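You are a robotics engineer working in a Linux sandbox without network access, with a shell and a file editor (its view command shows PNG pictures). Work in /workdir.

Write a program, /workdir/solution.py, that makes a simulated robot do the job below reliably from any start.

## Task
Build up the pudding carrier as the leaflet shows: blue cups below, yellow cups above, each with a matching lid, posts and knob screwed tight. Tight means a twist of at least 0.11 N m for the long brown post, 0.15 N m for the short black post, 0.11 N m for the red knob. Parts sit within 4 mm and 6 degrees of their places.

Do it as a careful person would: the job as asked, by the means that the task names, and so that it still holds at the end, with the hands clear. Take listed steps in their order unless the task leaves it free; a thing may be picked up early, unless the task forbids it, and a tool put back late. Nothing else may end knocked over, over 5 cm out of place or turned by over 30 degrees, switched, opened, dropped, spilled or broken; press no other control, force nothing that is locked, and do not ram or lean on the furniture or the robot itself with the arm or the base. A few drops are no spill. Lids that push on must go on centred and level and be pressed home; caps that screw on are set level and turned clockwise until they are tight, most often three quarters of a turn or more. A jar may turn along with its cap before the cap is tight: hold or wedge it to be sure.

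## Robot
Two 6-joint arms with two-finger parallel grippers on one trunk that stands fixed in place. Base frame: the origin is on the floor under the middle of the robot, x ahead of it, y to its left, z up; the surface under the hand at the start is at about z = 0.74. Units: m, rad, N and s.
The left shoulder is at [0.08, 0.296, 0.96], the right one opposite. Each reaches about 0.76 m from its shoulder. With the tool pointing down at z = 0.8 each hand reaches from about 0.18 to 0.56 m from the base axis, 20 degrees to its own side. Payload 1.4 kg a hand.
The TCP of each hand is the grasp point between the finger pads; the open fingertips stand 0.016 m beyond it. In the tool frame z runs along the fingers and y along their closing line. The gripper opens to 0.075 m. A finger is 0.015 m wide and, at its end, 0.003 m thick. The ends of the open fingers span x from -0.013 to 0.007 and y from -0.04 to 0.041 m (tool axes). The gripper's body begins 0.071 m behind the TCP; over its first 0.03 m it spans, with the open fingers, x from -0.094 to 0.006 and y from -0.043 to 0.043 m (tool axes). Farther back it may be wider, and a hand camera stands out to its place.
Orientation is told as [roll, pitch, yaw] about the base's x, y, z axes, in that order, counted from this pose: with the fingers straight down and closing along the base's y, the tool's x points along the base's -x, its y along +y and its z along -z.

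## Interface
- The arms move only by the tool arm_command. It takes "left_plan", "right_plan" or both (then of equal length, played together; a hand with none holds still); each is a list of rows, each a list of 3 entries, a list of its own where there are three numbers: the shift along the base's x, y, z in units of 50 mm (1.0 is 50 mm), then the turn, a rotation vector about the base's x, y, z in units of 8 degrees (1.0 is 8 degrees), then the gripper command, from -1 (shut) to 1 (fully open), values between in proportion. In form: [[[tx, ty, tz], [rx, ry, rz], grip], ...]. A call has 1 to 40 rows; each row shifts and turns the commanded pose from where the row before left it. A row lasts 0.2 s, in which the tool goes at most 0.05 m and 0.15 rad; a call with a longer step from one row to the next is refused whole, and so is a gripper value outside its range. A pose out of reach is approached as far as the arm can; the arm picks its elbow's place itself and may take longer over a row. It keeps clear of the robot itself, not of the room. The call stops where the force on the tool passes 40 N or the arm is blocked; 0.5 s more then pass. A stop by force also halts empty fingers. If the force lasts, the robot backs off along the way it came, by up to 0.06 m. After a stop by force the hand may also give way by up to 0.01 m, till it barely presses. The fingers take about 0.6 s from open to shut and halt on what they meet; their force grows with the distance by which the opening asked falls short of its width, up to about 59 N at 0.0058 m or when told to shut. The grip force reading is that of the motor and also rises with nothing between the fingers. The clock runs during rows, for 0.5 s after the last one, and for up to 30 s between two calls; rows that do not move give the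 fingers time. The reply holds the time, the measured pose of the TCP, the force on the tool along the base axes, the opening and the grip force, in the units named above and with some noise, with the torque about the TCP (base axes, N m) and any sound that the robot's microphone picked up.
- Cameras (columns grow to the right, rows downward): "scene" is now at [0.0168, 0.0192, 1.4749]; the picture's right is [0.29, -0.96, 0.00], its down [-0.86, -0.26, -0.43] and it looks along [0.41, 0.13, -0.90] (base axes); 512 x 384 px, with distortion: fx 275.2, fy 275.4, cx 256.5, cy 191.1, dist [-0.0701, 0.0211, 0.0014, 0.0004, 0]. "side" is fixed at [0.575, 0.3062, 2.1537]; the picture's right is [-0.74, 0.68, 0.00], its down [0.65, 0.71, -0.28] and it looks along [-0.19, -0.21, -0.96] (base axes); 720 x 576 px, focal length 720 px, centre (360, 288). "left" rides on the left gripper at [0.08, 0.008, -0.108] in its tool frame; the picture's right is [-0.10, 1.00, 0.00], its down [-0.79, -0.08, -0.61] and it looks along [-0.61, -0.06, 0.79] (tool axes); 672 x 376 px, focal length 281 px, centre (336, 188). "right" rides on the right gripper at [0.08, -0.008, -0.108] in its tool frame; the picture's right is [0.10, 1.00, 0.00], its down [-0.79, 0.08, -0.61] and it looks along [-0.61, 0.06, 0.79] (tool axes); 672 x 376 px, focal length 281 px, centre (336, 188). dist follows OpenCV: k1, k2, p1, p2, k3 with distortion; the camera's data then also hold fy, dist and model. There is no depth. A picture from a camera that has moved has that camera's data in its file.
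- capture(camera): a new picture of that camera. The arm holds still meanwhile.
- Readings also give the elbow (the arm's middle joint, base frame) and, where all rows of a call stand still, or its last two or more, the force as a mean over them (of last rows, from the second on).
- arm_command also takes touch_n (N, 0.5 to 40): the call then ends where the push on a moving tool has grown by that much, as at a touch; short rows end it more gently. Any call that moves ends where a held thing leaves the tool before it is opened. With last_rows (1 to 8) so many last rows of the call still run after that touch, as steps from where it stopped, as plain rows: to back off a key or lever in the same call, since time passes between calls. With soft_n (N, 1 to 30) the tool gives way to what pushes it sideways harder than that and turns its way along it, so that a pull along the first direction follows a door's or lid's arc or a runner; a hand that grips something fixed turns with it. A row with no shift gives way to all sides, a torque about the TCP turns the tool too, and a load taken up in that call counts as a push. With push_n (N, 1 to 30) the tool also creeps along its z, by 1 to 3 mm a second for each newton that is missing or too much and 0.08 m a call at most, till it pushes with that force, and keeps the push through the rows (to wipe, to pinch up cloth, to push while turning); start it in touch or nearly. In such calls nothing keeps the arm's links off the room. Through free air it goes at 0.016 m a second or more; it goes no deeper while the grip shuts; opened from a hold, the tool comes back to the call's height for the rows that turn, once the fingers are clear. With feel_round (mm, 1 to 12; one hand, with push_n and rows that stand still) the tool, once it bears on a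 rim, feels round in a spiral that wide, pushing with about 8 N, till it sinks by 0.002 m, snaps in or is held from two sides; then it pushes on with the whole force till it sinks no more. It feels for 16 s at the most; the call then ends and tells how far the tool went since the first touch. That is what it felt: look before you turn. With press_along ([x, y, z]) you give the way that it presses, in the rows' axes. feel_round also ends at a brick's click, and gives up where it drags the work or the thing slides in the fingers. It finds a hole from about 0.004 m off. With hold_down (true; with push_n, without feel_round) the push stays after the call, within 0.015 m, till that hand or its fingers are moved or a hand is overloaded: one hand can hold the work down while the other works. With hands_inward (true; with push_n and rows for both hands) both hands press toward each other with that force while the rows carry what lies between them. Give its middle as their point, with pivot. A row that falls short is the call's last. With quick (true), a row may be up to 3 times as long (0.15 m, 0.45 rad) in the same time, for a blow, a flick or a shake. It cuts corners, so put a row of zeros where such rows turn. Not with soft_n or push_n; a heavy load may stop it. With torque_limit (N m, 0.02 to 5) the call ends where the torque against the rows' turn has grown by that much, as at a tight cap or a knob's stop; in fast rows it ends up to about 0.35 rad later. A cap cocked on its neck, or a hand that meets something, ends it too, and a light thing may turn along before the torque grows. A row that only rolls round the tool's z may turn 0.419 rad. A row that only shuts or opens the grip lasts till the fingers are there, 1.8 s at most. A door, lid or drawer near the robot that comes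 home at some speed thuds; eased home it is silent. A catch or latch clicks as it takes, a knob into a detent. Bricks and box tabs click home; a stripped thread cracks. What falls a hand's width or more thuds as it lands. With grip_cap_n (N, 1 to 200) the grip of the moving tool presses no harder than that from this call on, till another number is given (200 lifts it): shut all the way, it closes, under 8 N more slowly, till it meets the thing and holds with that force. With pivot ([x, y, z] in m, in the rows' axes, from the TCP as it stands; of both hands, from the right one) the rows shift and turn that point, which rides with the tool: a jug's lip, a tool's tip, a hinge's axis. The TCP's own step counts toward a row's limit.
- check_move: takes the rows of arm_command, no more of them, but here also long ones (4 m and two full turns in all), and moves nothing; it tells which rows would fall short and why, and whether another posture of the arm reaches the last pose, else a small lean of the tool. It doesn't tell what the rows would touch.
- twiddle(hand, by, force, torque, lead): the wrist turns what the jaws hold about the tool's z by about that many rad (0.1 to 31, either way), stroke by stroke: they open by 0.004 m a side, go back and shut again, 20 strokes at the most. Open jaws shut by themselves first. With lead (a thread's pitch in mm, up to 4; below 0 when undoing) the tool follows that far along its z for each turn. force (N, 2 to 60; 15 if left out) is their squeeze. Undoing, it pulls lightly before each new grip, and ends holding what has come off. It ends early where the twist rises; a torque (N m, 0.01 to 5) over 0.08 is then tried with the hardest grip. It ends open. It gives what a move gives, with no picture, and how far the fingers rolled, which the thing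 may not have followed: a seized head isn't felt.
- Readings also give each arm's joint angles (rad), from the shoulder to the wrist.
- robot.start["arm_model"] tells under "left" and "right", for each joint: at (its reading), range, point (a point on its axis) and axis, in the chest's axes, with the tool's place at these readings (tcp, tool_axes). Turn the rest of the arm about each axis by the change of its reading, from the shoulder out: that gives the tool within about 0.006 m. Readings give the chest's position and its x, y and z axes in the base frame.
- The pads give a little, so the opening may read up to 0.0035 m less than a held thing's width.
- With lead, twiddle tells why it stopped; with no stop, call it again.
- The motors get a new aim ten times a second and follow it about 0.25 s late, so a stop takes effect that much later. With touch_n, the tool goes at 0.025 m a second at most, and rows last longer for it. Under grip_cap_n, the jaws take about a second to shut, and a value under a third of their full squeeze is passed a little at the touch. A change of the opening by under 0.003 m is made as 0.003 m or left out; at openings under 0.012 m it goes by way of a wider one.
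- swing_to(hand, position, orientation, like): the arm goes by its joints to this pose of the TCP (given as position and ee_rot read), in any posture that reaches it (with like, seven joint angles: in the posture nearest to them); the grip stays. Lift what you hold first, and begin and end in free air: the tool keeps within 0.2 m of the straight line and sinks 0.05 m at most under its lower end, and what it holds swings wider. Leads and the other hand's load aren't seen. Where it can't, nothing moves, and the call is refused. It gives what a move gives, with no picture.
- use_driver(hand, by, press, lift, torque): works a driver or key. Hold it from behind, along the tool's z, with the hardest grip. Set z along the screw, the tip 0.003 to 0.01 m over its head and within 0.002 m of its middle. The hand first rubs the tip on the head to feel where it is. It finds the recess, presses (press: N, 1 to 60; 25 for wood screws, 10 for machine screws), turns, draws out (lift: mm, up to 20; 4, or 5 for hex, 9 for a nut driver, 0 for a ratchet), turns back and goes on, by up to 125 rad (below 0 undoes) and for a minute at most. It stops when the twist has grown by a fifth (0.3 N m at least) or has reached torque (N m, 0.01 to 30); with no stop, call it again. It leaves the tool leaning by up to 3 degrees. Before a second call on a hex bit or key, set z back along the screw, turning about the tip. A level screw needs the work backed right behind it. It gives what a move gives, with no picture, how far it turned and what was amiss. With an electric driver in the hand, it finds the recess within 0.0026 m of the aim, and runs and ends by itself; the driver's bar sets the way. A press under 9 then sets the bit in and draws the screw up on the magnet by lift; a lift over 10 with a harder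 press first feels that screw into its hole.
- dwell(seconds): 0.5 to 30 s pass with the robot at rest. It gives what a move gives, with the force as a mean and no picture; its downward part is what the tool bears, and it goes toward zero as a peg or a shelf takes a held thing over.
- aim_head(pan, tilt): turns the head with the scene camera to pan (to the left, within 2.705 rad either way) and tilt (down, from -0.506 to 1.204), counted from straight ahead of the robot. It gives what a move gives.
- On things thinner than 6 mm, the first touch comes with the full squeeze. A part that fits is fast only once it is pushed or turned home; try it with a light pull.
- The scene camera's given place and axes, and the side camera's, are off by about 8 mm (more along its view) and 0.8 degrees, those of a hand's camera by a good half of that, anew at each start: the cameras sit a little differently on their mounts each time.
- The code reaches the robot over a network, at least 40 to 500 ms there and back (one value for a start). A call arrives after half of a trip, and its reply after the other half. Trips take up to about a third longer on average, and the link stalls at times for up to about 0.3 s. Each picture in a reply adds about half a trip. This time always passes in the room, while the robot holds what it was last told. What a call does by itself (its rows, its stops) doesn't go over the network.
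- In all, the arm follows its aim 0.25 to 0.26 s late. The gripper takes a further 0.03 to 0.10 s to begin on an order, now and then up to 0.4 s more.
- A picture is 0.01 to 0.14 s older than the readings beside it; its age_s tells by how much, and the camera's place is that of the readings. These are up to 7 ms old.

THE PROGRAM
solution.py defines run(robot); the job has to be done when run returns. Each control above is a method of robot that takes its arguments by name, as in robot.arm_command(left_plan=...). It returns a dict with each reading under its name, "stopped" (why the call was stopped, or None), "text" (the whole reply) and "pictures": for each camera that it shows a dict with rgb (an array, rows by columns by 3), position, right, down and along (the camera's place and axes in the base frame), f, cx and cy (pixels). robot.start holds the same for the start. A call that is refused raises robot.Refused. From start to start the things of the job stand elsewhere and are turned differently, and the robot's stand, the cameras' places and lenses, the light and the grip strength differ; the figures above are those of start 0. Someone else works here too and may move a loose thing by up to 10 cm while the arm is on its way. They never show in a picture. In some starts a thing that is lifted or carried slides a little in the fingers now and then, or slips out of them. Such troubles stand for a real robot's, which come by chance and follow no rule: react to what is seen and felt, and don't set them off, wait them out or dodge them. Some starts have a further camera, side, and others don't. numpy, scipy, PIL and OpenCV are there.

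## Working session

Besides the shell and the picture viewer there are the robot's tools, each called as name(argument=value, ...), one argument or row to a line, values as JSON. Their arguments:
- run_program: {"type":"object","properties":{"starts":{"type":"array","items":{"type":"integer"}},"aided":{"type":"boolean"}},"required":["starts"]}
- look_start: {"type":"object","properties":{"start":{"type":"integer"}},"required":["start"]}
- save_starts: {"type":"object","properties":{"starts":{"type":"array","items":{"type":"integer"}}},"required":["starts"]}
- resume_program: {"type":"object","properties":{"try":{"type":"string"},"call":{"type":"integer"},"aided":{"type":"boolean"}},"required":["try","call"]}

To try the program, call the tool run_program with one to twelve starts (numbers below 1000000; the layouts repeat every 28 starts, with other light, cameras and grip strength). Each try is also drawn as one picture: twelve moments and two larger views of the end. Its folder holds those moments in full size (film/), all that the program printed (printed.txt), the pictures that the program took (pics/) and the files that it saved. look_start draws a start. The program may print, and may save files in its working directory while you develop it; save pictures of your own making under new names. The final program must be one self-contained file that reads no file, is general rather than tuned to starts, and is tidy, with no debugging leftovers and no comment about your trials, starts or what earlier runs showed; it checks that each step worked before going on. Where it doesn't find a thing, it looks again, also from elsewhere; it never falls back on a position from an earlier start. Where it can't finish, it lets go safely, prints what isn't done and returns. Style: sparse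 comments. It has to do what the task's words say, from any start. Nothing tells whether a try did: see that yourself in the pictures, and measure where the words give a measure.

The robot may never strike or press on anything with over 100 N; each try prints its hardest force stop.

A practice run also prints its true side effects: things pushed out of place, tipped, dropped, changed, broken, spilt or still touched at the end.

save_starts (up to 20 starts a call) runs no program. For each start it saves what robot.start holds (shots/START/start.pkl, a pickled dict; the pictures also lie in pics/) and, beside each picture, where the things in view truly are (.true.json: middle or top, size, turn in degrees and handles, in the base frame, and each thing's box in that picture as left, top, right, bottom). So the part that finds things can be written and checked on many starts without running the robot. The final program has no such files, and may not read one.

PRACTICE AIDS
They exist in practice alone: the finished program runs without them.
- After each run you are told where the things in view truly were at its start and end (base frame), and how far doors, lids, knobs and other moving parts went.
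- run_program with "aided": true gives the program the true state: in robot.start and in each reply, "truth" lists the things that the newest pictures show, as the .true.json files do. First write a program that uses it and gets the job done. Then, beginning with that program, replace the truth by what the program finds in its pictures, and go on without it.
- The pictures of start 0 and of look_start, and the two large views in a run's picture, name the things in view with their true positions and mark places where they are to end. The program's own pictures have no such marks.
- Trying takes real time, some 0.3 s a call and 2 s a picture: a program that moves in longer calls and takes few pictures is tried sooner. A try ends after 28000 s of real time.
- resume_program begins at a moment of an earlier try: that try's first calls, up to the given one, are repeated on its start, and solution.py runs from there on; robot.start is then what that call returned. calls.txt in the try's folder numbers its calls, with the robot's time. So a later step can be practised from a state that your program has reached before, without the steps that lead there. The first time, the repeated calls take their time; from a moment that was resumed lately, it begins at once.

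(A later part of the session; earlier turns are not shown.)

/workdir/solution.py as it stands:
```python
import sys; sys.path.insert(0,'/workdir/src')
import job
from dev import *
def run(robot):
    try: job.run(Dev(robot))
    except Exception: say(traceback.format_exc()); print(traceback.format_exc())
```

```bash
cd /workdir && ls && wc -l src/*.py && cat build.py | head -80
```

```text
build.py
crop.py
e1.py
e2.py
e3.py
e4.py
e5.py
e6.py
e7.py
ed.py
lib0.py
lint.py
m.py
m2.py
mont.py
o1.txt
o2.txt
old
pics
runs
shots
sol_025.py
sol_028.py
sol_029.py
sol_031.py
sol_032.py
solution.py
src
src019
src021
src022
src024
src030
src031
src032
start0
stub.py
stub_post.py
t.py
t2.py
t_aa.py
t_ap.py
t_br.py
t_by.py
t_cal.py
t_cal2.py
t_cal3.py
t_cal3h.py
t_cal4.py
t_col.py
t_cp.py
t_cs.py
t_cs2.py
t_cs3.py
t_fing.py
t_fit.py
t_fl.py
t_flip.py
t_fr.py
t_fs.py
t_fs2.py
t_fz.py
t_gh.py
t_hand.py
t_kin.py
t_kn.py
t_mv.py
t_n1.py
t_n10.py
t_n2.py
t_n3.py
t_n4.py
t_n5.py
t_n6.py
t_n7.py
t_n8.py
t_n9.py
t_nd.py
t_or.py
t_ov.py
t_p1.py
t_p2.py
t_p3.py
t_p4.py
t_p5.py
t_replay19.py
t_ri.py
t_rp.py
t_rp2.py
t_rp_old.py
t_sc.py
t_sc2.py
t_sh.py
t_shapefit.py
t_shapes.py
t_st.py
t_th.py
t_tp.py
t_tq.py
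t_tr.py
t_tt.py
t_ty.py
t_un.py
t_v1.py
t_v2.py
t_v3.py
t_v9.py
t_w.py
t_w1.py
t_w2.py
tools_dump.py
tools_dump2.py
v
    80 src/body.py
    35 src/dev.py
    26 src/devlog.py
    16 src/devprobe.py
    15 src/devstate.py
    34 src/devview.py
    28 src/exp0.py
   216 src/geo.py
   130 src/geo_old.py
   185 src/handle.py
   289 src/job.py
   188 src/kin.py
   139 src/look.py
   170 src/move.py
    58 src/parts.py
   408 src/plan.py
   146 src/screw.py
   182 src/see.py
    94 src/see0.py
   584 src/world.py
  3023 total
"""python build.py [dev]: writes solution.py (single file)."""
import re,sys,ast
MODS=[('kin','Poses and the arms\' kinematics'),('geo','Shapes and lenses'),('parts','The parts of the carrier'),('body','The robot\'s own shape'),
      ('see','Fitting models to pictures'),('world','What is where'),('move','Moving an arm'),('plan','Planning grips and ways'),
      ('look','Looking round'),('handle','Taking and placing'),('screw','Screwing'),('job','The job')]
HEAD='''"""Builds up the pudding carrier.

Models of the parts are fitted to the cameras' pictures, and one filter keeps track of the parts and of where the arms
truly are. Each part is brought to its place, by new grips if need be, and checked there; posts and knob are turned in
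strokes till they stand their torque. After any setback the job looks again and goes on from what it sees.
"""
import contextlib
import itertools

import cv2
import numpy as np
from scipy.sparse.csgraph import dijkstra
from scipy.spatial import ConvexHull
from scipy.spatial.distance import cdist
from scipy.spatial.transform import Rotation
'''
out=HEAD
for m,title in MODS:
    L=[l for l in open('/workdir/src/%s.py'%m).read().split('\n') if not l.rstrip().endswith('#dev') and not re.match(r'(from \S+ )?import ',l)]
    out+='\n\n# --- %s ---\n\n'%title+'\n'.join(L).strip('\n')+'\n'
ast.parse(out)
open('/workdir/solution.py','w').write(out)
print(out.count('\n'),'lines; longest',max(map(len,out.split('\n'))))
```

```bash
cd /workdir && ls runs | tail -30; grep -n "" runs/032_start332/dev.txt | cut -c1-220 | tail -150
```

```text
030_start292
030_start295
030_start38
030_start41
030_start42
030_start70
031_start281
031_start282
031_start284
031_start285
031_start288
031_start289
031_start299
031_start301
031_start302
031_start305
031_start306
031_start307
032_start308
032_start309
032_start312
032_start314
032_start315
032_start318
032_start321
032_start324
032_start325
032_start328
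032_start331
032_start332
106:379|824   in hand True 0.76 [   10.      0.2    21.6  1332.8 -2299.8  -354.8] [0.4 0.6 0.6 2.5 2.9 4.8]
107:381|828   own True [   10.      0.2    21.6  1333.6 -2298.8  -355.3] [0.4 0.6 0.6 2.3 2.7 4.6]
108:382|828   in hand True 0.76 [   10.      0.2    21.6  1333.6 -2298.6  -355.7] [0.4 0.5 0.6 2.3 2.6 4.6]
109:385|833   over [-0.334 -0.528 -1.187] [0.5 0.7 0.5 2.  2.2 3.6] turn [-0.383 -0.127  0.034]
110:386|835   slid [-0.4 -0.7 19.5] turn [ 0.037 -0.064 -0.142]
111:387|837   slid [ 0.829 -1.133  0.262] turn [-0.052 -0.115 -0.075]
112:388|837   own True [   10.1     0.2    21.5  1333.8 -2297.5  -359.3] [0.5 0.7 0.7 3.2 3.5 5.3]
113:389|837   in hand True 0.81 [    9.9     0.2    21.8  1333.  -2297.8  -358.4] [0.5 0.6 0.6 2.8 3.1 5.2]
114:389|837   on stud 0.07 [ 0.383 -0.518  0.078] -0.02 [1.1 1.2 0.4 2.4 2.5 6.6]
115:393|844   set tier True 0.75 [0.3 0.6 0.4 0.5] [-0.048 -0.288  0.617]
116:393|844 checkpoint 
117:393|844 take yellow cup left [0.599 0.437 0.77 ] cost 0.20 tilt 26.93 tool 25.27 [ 0.505 -0.005  0.842]
118:401|863   closed 54.00 left [ 0.976 -0.483  0.242]
119:403|864   in hand True 0.77 [   17.8     0.5    23.2  -323.8 -2428.6   121.4] [ 1.1  0.6  0.5 11.   8.2  7.1]
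120:405|873   in hand True 0.77 [   17.6     0.3    23.4  -324.  -2428.4   121. ] [1.  0.5 0.4 7.9 5.5 7.1]
121:407|875   in hand True 0.79 [   17.4     0.3    23.7  -324.2 -2428.8   120.5] [0.9 0.5 0.4 6.6 4.5 7.1]
122:411|881   over [-0.223 -0.686  0.365]
123:412|882   down [-0.661 -0.504 -1.276]
124:416|887   set yellow cup True 0.74 [1.1 0.1 1.6 0. ] [ 1.013 -0.466 -0.043]
125:416|887 checkpoint 
126:416|887 take yellow cup left [0.591 0.308 0.775] cost 0.13 tilt 0.25 tool 29.75 [0.495 0.092 0.845]
127:426|904   closed 54.10 left [-0.209 -0.111  0.298]
128:428|906   in hand True 0.70 [   12.9     0.2    25.9 -1014.5 -2434.6   262.3] [0.8 0.9 0.6 8.6 8.3 7.8]
129:430|913   in hand True 0.71 [   12.9     0.2    25.7 -1013.2 -2436.1   268.9] [0.7 0.7 0.5 5.8 6.  7.8]
130:432|915   in hand True 0.73 [   13.      0.3    25.8 -1011.7 -2434.6   273.1] [0.6 0.7 0.5 4.8 5.  7.8]
131:433|917   over [ 0.357  0.294 -0.546]
132:434|919   down [ 0.2  0.1 -2.4]
133:438|923   set yellow cup True 0.75 [ 2.5 -1.2  0.6  0. ] [ 1.568 -1.934 -1.295]
134:438|923 checkpoint 
135:438|923 take yellow cup left [0.594 0.194 0.775] cost 0.14 tilt 0.12 tool 29.89 [0.424 0.033 0.846]
136:444|936   closed 54.10 left [-0.295 -0.102  1.055]
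137:446|937   in hand True 0.72 [   14.1     0.5    25.4     3.2 -2602.4    11. ] [  1.    0.5   0.6   9.3   6.2 101.5]
138:448|944   in hand True 0.71 [   13.8     0.5    25.5     4.1 -2605.5    11.7] [  0.9   0.4   0.5   7.    4.4 101.5]
139:450|947   in hand True 0.68 [   13.9     0.5    25.5     3.9 -2605.4    10.7] [  0.8   0.4   0.5   6.1   3.7 101.5]
140:451|949   over [ 0.911 -0.031  0.125]
141:452|951   down [ 0.5  0.4 -2.4]
142:456|955   set yellow cup True 0.78 [ 2.2 -1.4  0.5  0. ] [ 2.1 -0.6 -1.4]
143:456|955 checkpoint 
144:456|955 take yellow lid left [0.397 0.283 0.767] cost 0.66 tilt 0.13 tool 29.87 [0.512 0.001 0.878]
145:463|972   closed 15.00 left [-0.651  1.179  0.614]
146:465|974   in hand True 0.81 [   11.5     0.1    27.  -1013.  -2461.5   253.1] [ 0.8  0.8  0.7 11.1 10.9  7.8]
147:467|982   in hand True 0.82 [   11.6     0.1    27.  -1011.7 -2460.4   256.6] [0.7 0.7 0.6 8.1 7.8 7.8]
148:469|984   in hand True 0.80 [   11.7     0.1    27.  -1011.8 -2461.    256.8] [0.6 0.7 0.5 6.8 6.5 7.8]
149:469|984   over [ 1.122 -0.065 -0.33 ]
150:470|987   down [ 0.203 -0.522 -0.151]
151:474|992   set yellow lid True 0.85 [0.9 0.6 0.7 0. ] [-0.016 -0.905  0.571]
152:474|992 checkpoint 
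153:474|992 take yellow lid left [0.326 0.372 0.767] cost 0.57 tilt 0.20 tool 19.80 [0.495 0.091 0.878]
154:484|1010   closed 14.80 left [ 0.966 -0.256  0.6  ]
155:486|1012   in hand True 0.87 [    6.4     0.     29.3  -364.7 -2779.9    55. ] [ 0.9  0.5  0.8 12.  13.9  8. ]
156:488|1019   in hand True 0.80 [    6.4     0.     29.3  -364.8 -2782.     54.7] [ 0.8  0.4  0.7  9.2 10.7  8. ]
157:490|1022   in hand True 0.80 [    6.4     0.     29.3  -364.7 -2782.3    55.7] [0.8 0.4 0.7 7.9 9.2 8. ]
158:490|1022   over [-0.055  0.054  0.557]
159:491|1024   down [ 0.79  -0.039  0.131]
160:495|1029   set yellow lid True 0.84 [0.9 0.2 0.9 0. ] [ 0.809 -0.404  0.173]
161:495|1029 checkpoint 
162:495|1029 take yellow lid right [ 0.331 -0.323  0.767] cost 0.57 tilt 0.29 tool 19.71 [0.425 0.032 0.878]
163:503|1047   closed 14.80 left [ 0.634  0.712 -0.237]
164:505|1048   in hand True 0.86 [    7.6     0.1    28.7 -2044.3 -2049.6   339.9] [ 0.4  1.1  1.  14.4 11.3  8.1]
165:507|1057   in hand True 0.87 [    7.6     0.2    28.8 -2044.1 -2049.2   338.6] [ 0.4  0.9  0.9 10.7  8.5  8.1]
166:509|1060   in hand True 0.78 [    7.6     0.1    28.9 -2044.1 -2049.2   337.4] [0.4 0.9 0.8 9.2 7.4 8.1]
167:511|1063   over [0.901 0.127 1.35 ]
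168:512|1065   down [-0.348  1.709  1.067]
169:516|1069   set yellow lid True 0.83 [0.2 0.6 0.6 0. ] [0.203 0.053 0.651]
170:516|1069 checkpoint 
171:522|1085 inspect [('long post', 2, 48, [0.1, -0.4, 0.1, 0.0]), ('blue cup', 0, 51, [1.1, -0.3, 0.0, 0.0]), ('blue cup', 0, 63, [0.8, -0.3, 0.1, 0.0]), ('blue cup', 0, 57, [0.4, -0.2, 0.1, 0.0]), ('blue lid', 0, 41, [
172:525|1093   again tier True 0.67 [ 0.5  0.1  0.3 10.5]
173:528|1102   again tier True 0.72 [ 0.5  0.2  0.3 10.6]
174:531|1112   again tier True 0.75 [ 0.5  0.2  0.3 10.6]
175:531|1112 checkpoint 
176:531|1112 take short post left [0.416 0.19  0.765] cost 1.41 tilt 92.30 tool 2.30 [0.477 0.041 0.859]
177:541|1132   closed 21.10 left [-0.407  0.308 -0.552]
178:543|1134   in hand True 0.87 [   52.8     0.7    12.7     3.6 -1590.3     9.8] [ 1.1  0.5  0.5  8.  12.9  2.2]
179:546|1147   own True [   52.7     0.6    12.8     2.7 -1589.7     9.1] [ 1.   0.5  0.5  6.9 10.5  2.2]
180:547|1147   in hand True 0.76 [   52.9     0.6    12.2     2.7 -1588.8     9.2] [0.7 0.5 0.3 6.9 9.1 2.2]
181:549|1150   own True [   52.9     0.6    12.3     2.5 -1588.7     9.1] [0.6 0.5 0.3 6.3 8.  2.2]
182:550|1150   in hand False 0.76 [   53.      0.6    12.      2.5 -1588.3     9.1] [0.6 0.5 0.3 6.2 7.4 2.2]
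183:552|1154   over [0.475 0.011 1.917] [0.6 0.4 0.4 4.5 7.5 3.7] turn [ -0.    0.4 -45.2]
184:553|1156   slid [0.7 0.  2.8] turn [  0.2  -0.6 -45. ]
185:554|1156   own True [   52.8     0.4    12.2    -1.1 -1584.1     5.5] [ 1.   0.6  0.6  8.9 13.7  2.2]
186:555|1156   in hand False 0.77 [   53.      0.4    11.8    -1.5 -1585.3     5.1] [ 0.7  0.5  0.5  8.8 11.5  2.2]
187:555|1156   on stud 2.74 [ 0.3 -0.   2.8] -0.00 [ 0.8  0.5  0.5  7.6 11.6  5.6]
188:559|1162   set short post True 0.76 [1.7 3.7 0.6 0. ] [ 1.2 -1.2  3.7]
189:559|1162 checkpoint 
190:559|1162 screw short post left 130.00 30.00
191:570|1190   stroke 0.07 130.6  131 None Tz 0.01 F 18 [-156, -79, 26, -90] z 108.3 base [1.1 0.1] -0.4 tier 10.7
192:576|1210   stroke 0.07 129.9  261 None Tz 0.06 F 18 [-156, -79, -104, -90] z 108.1 base [1.5 0.4] -0.3 tier 10.7
193:583|1231   stroke 0.07 129.9  390 None Tz 0.04 F 18 [-156, -79, 125, -90] z 107.9 base [1.9 0.5] -0.4 tier 10.7
194:591|1252   stroke 0.07 130.2  521 None Tz 0.05 F 19 [-156, -79, -4, -90] z 107.6 base [2.  0.4] -0.4 tier 10.7
195:598|1273   stroke 0.07 130.1  651 None Tz 0.05 F 18 [-156, -79, -133, -90] z 107.2 base [1.9 0.4] -0.3 tier 10.7
196:605|1288   stroke 0.07  48.4  699 trip Tz -0.05 F 18 [-156, -79, 179, -90] z 106.8 base [0.9 1. ] -0.2 tier 10.8
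197:614|1309   stroke 0.07 129.9  829 None Tz 0.05 F 19 [-156, -79, 50, -90] z 106.5 base [1.5 0.4] -0.4 tier 10.6
198:623|1324   stroke 0.07   5.0  834 trip Tz -0.06 F 18 [-156, -79, 45, -90] z 106.2 base [1.4 1.2] -0.3 tier 10.6
199:631|1343   stroke 0.07 130.3  964 None Tz 0.05 F 18 [-156, -79, -85, -90] z 106.1 base [1.6 0.5] -0.3 tier 10.6
200:639|1366   stroke 0.07 130.1 1094 None Tz 0.01 F 18 [-156, -79, 145, -90] z 105.7 base [1.8 0.4] -0.3 tier 10.6
201:646|1388   stroke 0.07 129.8 1224 None Tz 0.05 F 17 [-156, -79, 16, -90] z 105.7 base [2.  0.1] -0.3 tier 10.6
202:653|1410   stroke 0.07 130.0 1354 None Tz 0.05 F 18 [-156, -79, -114, -90] z 105.3 base [1.9 0.5] -0.2 tier 10.6
203:659|1427   stroke 0.07  88.9 1443 trip Tz -0.04 F 18 [-156, -79, 158, -90] z 104.7 base [0.9 1. ] -0.2 tier 10.5
204:667|1440   stroke 0.07   1.3 1445 trip Tz -0.08 F 18 [-156, -79, 157, -90] z 104.6 base [1.2 1.6] -0.2 tier 10.5
205:675|1458   stroke 0.20  21.3 1466 None Tz 0.31 F 60 [-156, -79, 136, -90] z 104.4 base [0.7 1.1] -0.3 tier 10.4
206:682|1470   stroke 0.07   1.2 1467 trip Tz -0.11 F 18 [-155, -79, 136, -90] z 104.4 base [1.4 1.7] -0.0 tier 10.6
207:687|1478   stroke 0.07   2.0 1469 trip Tz -0.06 F 18 [-156, -79, 136, -90] z 104.3 base [1.8 2.1] -0.1 tier 10.5
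208:693|1487   stroke 0.18  -0.1 1469 trip Tz -0.05 F 60 [-155, -79, 135, -90] z 104.2 base [1.2 1.5] -0.2 tier 10.5
209:702|1498   stroke 0.18   0.8 1470 trip Tz 0.03 F 60 [-156, -79, 135, -90] z 104.1 base [1.5 2. ] -0.1 tier 10.5
210:709|1508   stroke 0.18   0.5 1470 trip Tz -0.06 F 60 [-155, -79, 134, -90] z 104.0 base [1.  1.3] -0.2 tier 10.4
211:710|1511 checkpoint 
212:710|1511 take knob right [ 0.336 -0.018  0.766] cost 0.58 tilt 0.11 tool 29.91 [0.478 0.041 0.923]
213:718|1528   closed 35.20 left [ 1.005 -0.189 -0.264]
214:720|1530   in hand True 0.59 [    6.7     0.2    19.9  2197.8 -1688.8  -568.5] [ 0.7  1.1  0.8 26.  23.8  7.8]
215:723|1539   own True [    6.6     0.1    20.1  2196.1 -1691.4  -582.2] [ 0.6  1.1  0.7 21.6 20.   7.8]
216:724|1539   in hand False 0.68 [    6.6     0.1    20.1  2196.1 -1691.3  -582.2] [ 0.6  1.1  0.7 21.6 20.   7.8]
217:726|1543   own True [    6.5     0.1    20.4  2194.6 -1689.9  -583.2] [ 0.5  1.   0.7 18.  16.4  7.8]
218:727|1543   in hand False 0.74 [    6.5     0.1    20.4  2194.6 -1689.9  -583.2] [ 0.5  1.   0.7 18.  16.4  7.8]
219:729|1547   over [-0.23  -0.548 -0.169] [ 0.6  1.1  0.6 18.  16.3  7.7] turn [ -0.1   0.3 -65.2]
220:730|1548   slid [0.7 0.4 5.2] turn [  0.3  -0.3 -64.7]
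221:731|1548   own True [    6.4     0.3    21.   2194.7 -1688.   -577.7] [ 0.6  1.3  0.8 20.  18.   7.8]
222:732|1548   in hand False 0.77 [    6.4     0.3    21.   2194.7 -1688.1  -577.7] [ 0.6  1.3  0.8 20.  18.   7.8]
223:732|1548   on stud 5.13 [0.8 0.9 4.7] -0.00 [ 0.6  1.3  0.7 20.  17.9  8.6]
224:736|1555   set knob True 0.81 [2.4 3.6 0.8 0. ] [1.8 1.6 3.6]
225:736|1555 checkpoint 
226:736|1555 screw knob left 130.00 40.00
227:748|1584   stroke 0.07 129.8  130 None Tz 0.05 F 17 [-155, -79, 134, 75] z 174.3 base [1.8 0.2] -0.6 tier 11.0
228:756|1607   stroke 0.07 130.4  260 None Tz 0.08 F 16 [-155, -79, 134, -55] z 174.0 base [1.8 0.5] -0.6 tier 11.0
229:762|1627   stroke 0.07 130.0  390 None Tz 0.03 F 15 [-155, -79, 134, 175] z 173.8 base [1.8 0.2] -0.7 tier 11.0
230:768|1647   stroke 0.07 129.9  520 None Tz 0.03 F 15 [-155, -79, 134, 46] z 173.5 base [1.8 0.2] -0.7 tier 10.9
231:775|1669   stroke 0.07 129.8  650 None Tz 0.02 F 16 [-155, -79, 134, -84] z 173.2 base [1.8 0.3] -0.6 tier 11.0
232:783|1691   stroke 0.07 130.1  780 None Tz 0.02 F 16 [-155, -79, 134, 145] z 172.8 base [1.8 0.4] -0.6 tier 11.0
233:791|1705   stroke 0.07   3.9  784 trip Tz -0.04 F 15 [-155, -79, 134, 141] z 172.5 base [1.4 1.2] -0.6 tier 11.0
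234:797|1721   stroke 0.07 130.1  914 None Tz 0.01 F 14 [-155, -79, 134, 10] z 172.3 base [1.8 0.5] -0.6 tier 10.9
235:803|1741   stroke 0.07 130.4 1044 None Tz 0.07 F 16 [-155, -79, 134, -120] z 171.9 base [2.  0.8] -0.6 tier 10.9
236:809|1760   stroke 0.07 130.2 1175 None Tz 0.10 F 15 [-155, -79, 134, 109] z 171.6 base [2.1 0.6] -0.6 tier 10.9
237:815|1779   stroke 0.07 130.1 1305 None Tz 0.03 F 14 [-155, -79, 134, -20] z 171.3 base [2.2 0.7] -0.6 tier 10.9
238:821|1798   stroke 0.07 130.2 1435 None Tz 0.01 F 15 [-155, -79, 134, -151] z 170.9 base [2.2 0.7] -0.5 tier 10.8
239:828|1812   stroke 0.07  25.5 1460 trip Tz -0.06 F 14 [-155, -79, 134, -177] z 170.6 base [2.2 1.5] -0.5 tier 10.9
240:835|1830   stroke 0.07 130.1 1591 None Tz 0.04 F 16 [-155, -79, 134, 53] z 170.3 base [2.3 0.9] -0.5 tier 10.9
241:844|1855   stroke 0.07 130.0 1721 None Tz 0.05 F 16 [-155, -79, 134, -77] z 170.0 base [2.2 0.6] -0.5 tier 10.8
242:850|1875   stroke 0.07 129.7 1850 None Tz 0.11 F 15 [-155, -79, 134, 153] z 169.7 base [2.1 0.6] -0.5 tier 10.8
243:856|1894   stroke 0.07 130.0 1980 None Tz -0.02 F 15 [-155, -79, 134, 23] z 169.4 base [2.1 0.8] -0.5 tier 10.8
244:862|1914   stroke 0.07 129.5 2110 None Tz 0.01 F 16 [-155, -79, 134, -106] z 169.0 base [2.1 0.6] -0.5 tier 10.7
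245:869|1930   stroke 0.07  29.1 2139 trip Tz -0.05 F 17 [-155, -79, 134, -136] z 168.7 base [2.3 1.2] -0.5 tier 10.7
246:876|1940   stroke 0.07   2.7 2142 trip Tz -0.09 F 16 [-155, -79, 134, -138] z 168.6 base [2.4 1.9] -0.5 tier 10.8
247:884|1955   stroke 0.17  11.7 2153 trip Tz -0.04 F 29 [-156, -79, 134, -150] z 168.6 base [1.6 1. ] -0.5 tier 10.8
248:890|1964   stroke 0.17   1.7 2155 trip Tz 0.03 F 29 [-156, -80, 134, -152] z 168.5 base [1.9 0.9] -0.6 tier 10.6
249:898|1975   stroke 0.17   1.4 2157 trip Tz -0.02 F 29 [-156, -80, 134, -153] z 168.4 base [1.6 0.9] -0.6 tier 10.6
250:899|1978 checkpoint 
251:904|1987 inspect [('long post', 0, 56, [0.1, -0.4, 0.1, 0.0]), ('blue cup', 0, 109, [1.2, -0.3, 0.0, 0.0]), ('blue cup', 0, 176, [0.9, -0.3, 0.1, 0.0]), ('blue cup', 0, 170, [0.4, -0.2, 0.1, 0.0]), ('blue lid', 0, 56
252:907|1995   again tier True 0.72 [ 1.  -0.2  0.2 10.6]
253:910|2003   again tier True 0.78 [ 1.  -0.2  0.1 10.6]
254:913|2011   again tier True 0.80 [ 1.  -0.2  0.1 10.6]
255:913|2011 checkpoint 
```

```bash
cd /workdir && sed -i 's/^from scipy.sparse.csgraph import dijkstra/from scipy.linalg import null_space\nfrom scipy.sparse.csgraph import dijkstra/' build.py && head -3 src/*.py | grep -n import | sort | uniq | tail -30; cat src/job.py
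```

```text
12:import pickle, time, cv2, numpy as np
17:from screw import *
22:import pickle
23:from world import *
27:from world import *
28:from devlog import *
2:from parts import *
32:from kin import *
37:from kin import *
38:from scipy.linalg import null_space
39:from scipy.spatial import ConvexHull
42:from kin import *
47:from look import *
52:from screw import *
57:import contextlib
58:import itertools
62:from plan import *
63:from devview import say  #dev
67:from world import *
72:from geo import *
77:from move import *
78:from scipy.sparse.csgraph import dijkstra
7:import os, json, traceback
82:from handle import *
87:from body import *
8:from devview import *
92:from geo_old import *
97:from see import *
9:import devview
from screw import *

PATIENCE = 14
SNUGLY, ALLOWED = (0.003, 4 * DEGREE, 2.5 * DEGREE), (0.004, 6 * DEGREE, 6 * DEGREE)


class Place:
    """A place in the carrier, on the thing in the place under it. rim: the height of a rim round it;
    tip: that of a stud through it; rest: that at which its part lands on the stud; twist: how it is tightened, if at all."""

    def __init__(self, name, under=None, at=(0, 0, 0), rim=0.0, tip=0.0, rest=0.001, twist=None):
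        self.name, self.under, self.at, self.rim, self.tip, self.rest, self.twist = name, under, at, rim, tip, rest, twist
        self.thing, self.tight, self.amiss, self.tries = None, False, False, 0

    def site(self):
        return (self.under.thing.pose if self.under.thing else self.under.site()) @ pose(None, self.at)

    @property
    def done(self):
        return self.thing is not None and (self.tight or not self.twist)

    def errors(self):
        """How far its thing is off sideways and in height, how it leans and, if that matters, how it is turned."""
        D, fold = inv(self.site()) @ self.thing.pose, 2 * np.pi / (self.thing.kind.folds or np.inf)
        turn = (np.arctan2(D[1, 0], D[0, 0]) + fold / 2) % fold - fold / 2 if fold else 0.0
        return np.array([np.hypot(*D[:2, 3]), D[2, 3], tilt_of(D), turn])

    def holds(self, distance, lean, turn):
        return (np.abs(self.errors()) < (distance, distance - 0.0005 if self.done else 0.008, lean, turn)).all()


def leaflet(base):
    """The places in the order of the leaflet, those of a kind together."""
    def level(colour, plate, height):
        cups = [Place(colour + " cup", plate, (*centre / 1000, height), rim=0.0065) for centre in RING_CENTRES]
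        return cups + [Place(colour + " lid", cup, (0, 0, 0.036), rim=0.006) for cup in cups]

    tier = Place("tier", base, (0, 0, 0.085), tip=0.032)
    return [Place("long post", base, (0, 0, 0.013), tip=0.012, rest=0.004, twist=Twist(0.11, 0.25, 60, push=8)), *level("blue", base, 0.013),
            tier, *level("yellow", tier, 0.003),
            Place("short post", base, (0, 0, 0.105), tip=0.012, rest=0.004, twist=Twist(0.15, 0.2, 60)),
            Place("knob", base, (0, 0, 0.169), tip=0.012, rest=0.006, twist=Twist(0.11, 0.175, 32))]


class Job(Fitter):
    def __init__(self, robot):
        super().__init__(robot)
        self.ground = Place("base")
        self.places, self.reachable = leaflet(self.ground), {}
        self.inspected = True

    def next_place(self):
        """Of the places of a kind, the far ones are filled first."""
        empty = [p for p in self.places if not p.done]
        return max((p for p in empty if p.name == empty[0].name), key=lambda p: p.site()[0, 3], default=None)

    def spare_parts(self):
        return self.loose(*(p.name for p in self.places if not p.thing))

    def from_post(self, thing):
        return np.hypot(*(thing.middle - self.base.middle)[:2])

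    def outlook(self, thing):
        """The last place that a thing may go to, and the things as they will stand by then."""
        empty = [p for p in self.places if not p.thing]
        last = max(i for i, p in enumerate(empty) if p.name == thing.kind.name)
        return empty[last].site(), self.world.things + [Thing(KINDS[p.name], p.site(), None) for p in empty[:last]]

    def gets_cut_off(self, thing):
        """Whether the growing carrier would make a thing harder to get at than it is now."""
        goal, later = self.outlook(thing)
        known = np.linalg.norm(thing.middle - self.reachable.get(thing, 0)) < 0.01
        if known or self.from_post(thing) > 0.25 or len(later) == len(self.world.things):
            return False
        with self.planner.imagining(later, -0.002):
            then = self.planner.route(thing, goal).cost
        if then > REGRASP_COST + 1 and self.planner.route(thing, goal, later).cost + 1 < then:
            return True
        if np.isfinite(then):
            self.reachable[thing] = thing.middle
        return False

    def look_ahead(self, place):
        """Puts aside what lies on the carrier and what the carrier would put out of reach."""
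        for thing in sorted(self.spare_parts(), key=lambda t: -t.middle[2]):
            if thing in self.world.things:
                if self.from_post(thing) < BASE.radius and thing.kind.name != place.name or self.gets_cut_off(thing):
                    say("stage", thing.kind.name, thing.middle)  #dev
                    self.move_aside(thing)

    def move_aside(self, thing):
        thing, leg = self.take(thing, lambda t: self.route(t, *self.outlook(t)))
        self.put_down(self.drives[leg.hand], thing, leg.end)

    def route(self, thing, goal, later=None):
        leg = self.planner.route(thing, goal, later)
        if not leg:
            self.make_room(thing, goal)
            raise Setback(f"the {thing.kind.name} can't be gripped where it lies")
        return leg

    def make_room(self, thing, goal):
        """For a thing that no grip reaches: looks again, moves what is in the way, or else makes do with less room."""
        hand = self.nearer_hand(thing.middle)
        if self.planner.clearance(hand, self.world.arms[hand].q[None], MAX_OPENING)[0] < 0.005:
            self.withdraw(self.drives[hand])
        self.look_anew(hand, thing)
        if thing not in self.world.things or self.planner.route(thing, goal):
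            return
        for other in sorted(self.spare_parts(), key=lambda t: np.linalg.norm(t.middle - thing.middle)):
            if other is not thing and cdist([other.middle], [thing.middle, goal[:3, 3]]).min() < other.shape.radius + 0.13:
                with self.planner.imagining([t for t in self.world.things if t is not other]):
                    in_the_way = self.planner.route(thing, goal)
                if in_the_way and self.planner.route(other, *self.outlook(other)):
                    self.move_aside(other)
                    return
        self.planner.slack = min(self.planner.slack + 0.002, 0.006)

    def choose(self, place):
        """The loose part that is best brought to a place."""
        self.search(lambda: self.loose(place.name))
        things = sorted(self.loose(place.name), key=lambda t: (self.from_post(t) > BASE.radius, self.planner.taking_cost(t)))
        if not things:
            raise Setback(f"no {place.name} is to be seen", 4)
        return next((t for t in things if len(things) > 1 and self.planner.route(t, place.site())), things[0])

    def bring(self, place):
        """Gets a part into a hand, held so that it can be left at its place."""
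        for _ in range(5):
            goal = place.site()
            thing, leg = self.take(self.choose(place), lambda t: self.route(t, goal))
            if leg.end is goal:
                return self.drives[leg.hand], thing
            self.put_down(self.drives[leg.hand], thing, leg.end)
        raise Setback(f"the {place.name} can't be got into the right grip")

    def fill(self, place):
        drive, thing = self.bring(place)
        if place.tip:
            self.slide_on(drive, thing, place.site, place.tip, place.rest, place.under.thing)
        else:
            self.set_down(drive, thing, place.site, place.rim, place.under.thing)
            self.jostled(0.0005, 0.005, 0.05)
            if not place.under.thing.kind.folds:
                self.world.loosen(place.under.thing, [0.0007, 0.0007, 0], 0)
        place.thing, place.tries, self.planner.slack = thing, place.tries + 1, 0.0
        self.look(drive.hand)
        say("  set", place.name, self.seen(thing), getattr(thing.fit, "score", 0), place.errors() * (1000, 1000, 57.3, 57.3), (thing.pose - place.site())[:3, 3] * 1000)  #dev
        if not self.sits(place, SNUGLY if place.tries < 3 else ALLOWED, [drive.hand] * 2):
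            self.vacate(place)
            raise Setback(f"the {place.name} doesn't sit in its place")

    def sits(self, place, limits, hands):
        """Whether a part is seen to sit in its place, in the last picture or in a new one from each of some hands."""
        thing = place.thing
        for hand in [None, *hands]:
            if hand:
                self.park(other_than(hand))
                self.look_anew(hand, thing)
                say("  again", place.name, self.seen(thing), getattr(thing.fit, "score", 0), place.errors() * (1000, 1000, 57.3, 57.3))  #dev
            if self.seen(thing) and place.holds(*limits):
                self.seat(place)
                return True
        return False

    def seat(self, place):
        """What sits in its place is level, and a stud centres it."""
        sideways, height = 0.0004 if place.tip else 1, 0.0005 if place.done else 1
        self.world.pin(place.thing, place.under.thing, pose(None, place.at), [sideways, sideways, height, 0.006, 0.006, 9])
        place.thing.settled, place.amiss = True, False

    def vacate(self, place):
        """A part that is out of its place counts as loose again, and so does what is on it."""
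        for above in self.places:
            if above.under is place and above.thing:
                self.vacate(above)
        thing, place.thing, place.tight = place.thing, None, False
        self.world.hand_over(thing, None)
        if thing.seen_at < self.world.clock - 2:
            self.missed_at = thing.middle
            self.world.forget(thing)

    def covered(self, place):
        """Whether a part is screwed tight or shut in by later ones."""
        return place.tight or any(p.thing for p in self.places[self.places.index(place) + 1:] if place.tip or p.name == "tier")

    def missed(self, place, times):
        """Whether a part that should show has failed to in more than so many pictures."""
        return place.thing is not None and place.thing.misses > times and not self.covered(place)

    def inspect(self):
        """Looks the carrier over from both sides, and more closely at whatever seems amiss."""
        filled = [p for p in self.places if p.thing]
        top = np.r_[self.base.middle[:2], max((p.thing.middle[2] for p in filled if p.rim), default=BOARD)]
        for hand, side in SIDE.items():
            self.park(other_than(hand))
            self.view_from(hand, top, [0.2, 0.24], lambda sight: 4 * (1 - sight @ unit((0.5, -0.7 * side, -0.8))), self.world.things)
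        say("inspect", [(p.name, p.thing.misses, self.world.clock - p.thing.seen_at, (p.errors() * (1000, 1000, 57.3, 57.3)).round(1).tolist()) for p in filled])  #dev
        for place in filled:
            thing = place.thing
            if thing and (self.missed(place, 1) or not place.holds(*ALLOWED)):
                hand, thing.misses, thing.settled = self.nearer_hand(thing.middle - self.base.middle), 0, bool(place.tip)
                if self.sits(place, ALLOWED, [hand, other_than(hand), hand]) or not self.missed(place, 1) and place.holds(*ALLOWED):
                    thing.settled = True
                elif self.covered(place):
                    place.amiss = True
                else:
                    self.vacate(place)
                thing.misses = 0

    def recover(self):
        """Empties the hands and gets them clear."""
        for hand, drive in self.drives.items():
            thing = self.planner.held_by(hand)
            if thing:
                drive.send([], 3, touching=True, expect=[""])
                self.look(hand)
                if self.seen(thing) or drive.arm.width > thing.held_width - 0.004:
                    drive.follow(self.planner.lifting(hand, LIFT), speed=GENTLE, touching=True)
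                    self.put_aside(drive, thing)
                    continue
                self.missed_at = thing.middle
                self.world.forget(thing)
            if drive.grip == -1:
                drive.open(opening_for(drive.arm.width))
            if self.planner.clearance(hand, drive.arm.q[None], drive.arm.width)[0] < 0.012:
                self.withdraw(drive)

    def step(self):
        """Does the next thing that there is to do; tells whether there was one."""
        if self.ground.thing is None:
            self.survey()
            self.ground.thing = self.base
            return True
        place = self.next_place()
        if not self.inspected or any(self.missed(p, 5) for p in self.places):
            self.inspected = True
            self.inspect()
        elif place is None:
            return False
        elif place.thing is None:
            if self.missed_at is not None:
                self.search(lambda: not self.world.wanted())
            self.look_ahead(place)
            self.fill(place)
            self.inspected = not (place.rim and self.next_place() and self.next_place().tip)
        else:
            self.screw(place.thing, place.site, place.twist)
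            place.tight = True
            self.seat(place)
            self.inspected = self.next_place() is not None
        return True

    def build(self):
        """Goes on step by step, till all is done or too many steps in a row have brought nothing new."""
        troubled, record, patience = False, 0, PATIENCE
        while patience > 0:
            progress = sum(p.done + (p.thing is not None) for p in self.places)
            record, patience = (progress, PATIENCE) if progress > record else (record, patience - 1)
            try:
                if troubled:
                    near = any(np.linalg.norm((arm.tool[:3, 3] - self.world.home)[:2]) < 0.16 for arm in self.world.arms.values())
                    self.inspected &= not (near and any(p.thing and p.rim for p in self.places))
                    self.recover()
                troubled = False
                if not self.step():
                    break
                self.robot.checkpoint(self)  #dev
            except Exception as setback:
                print("Setback:", setback)
                say("SETBACK", setback if isinstance(setback, Setback) else __import__("traceback").format_exc())  #dev
                troubled, patience = True, patience + 1 - getattr(setback, "weight", 1)

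    def finish(self):
        """Leaves the hands empty and clear, and tells what isn't done."""
            self.recover()
        for action, hand in itertools.product((self.lower, self.park), SIDE):
                action(hand)
        undone = [f"the {p.name} is " + ("not tight" if p.thing and not p.done else "not in its place")
                  for p in self.places if not p.done or p.amiss]
        print("Not done: " + "; ".join(undone) if undone else "The pudding carrier is built.")


def run(robot):
    job = Job(robot)
    job.build()
    job.finish()
```

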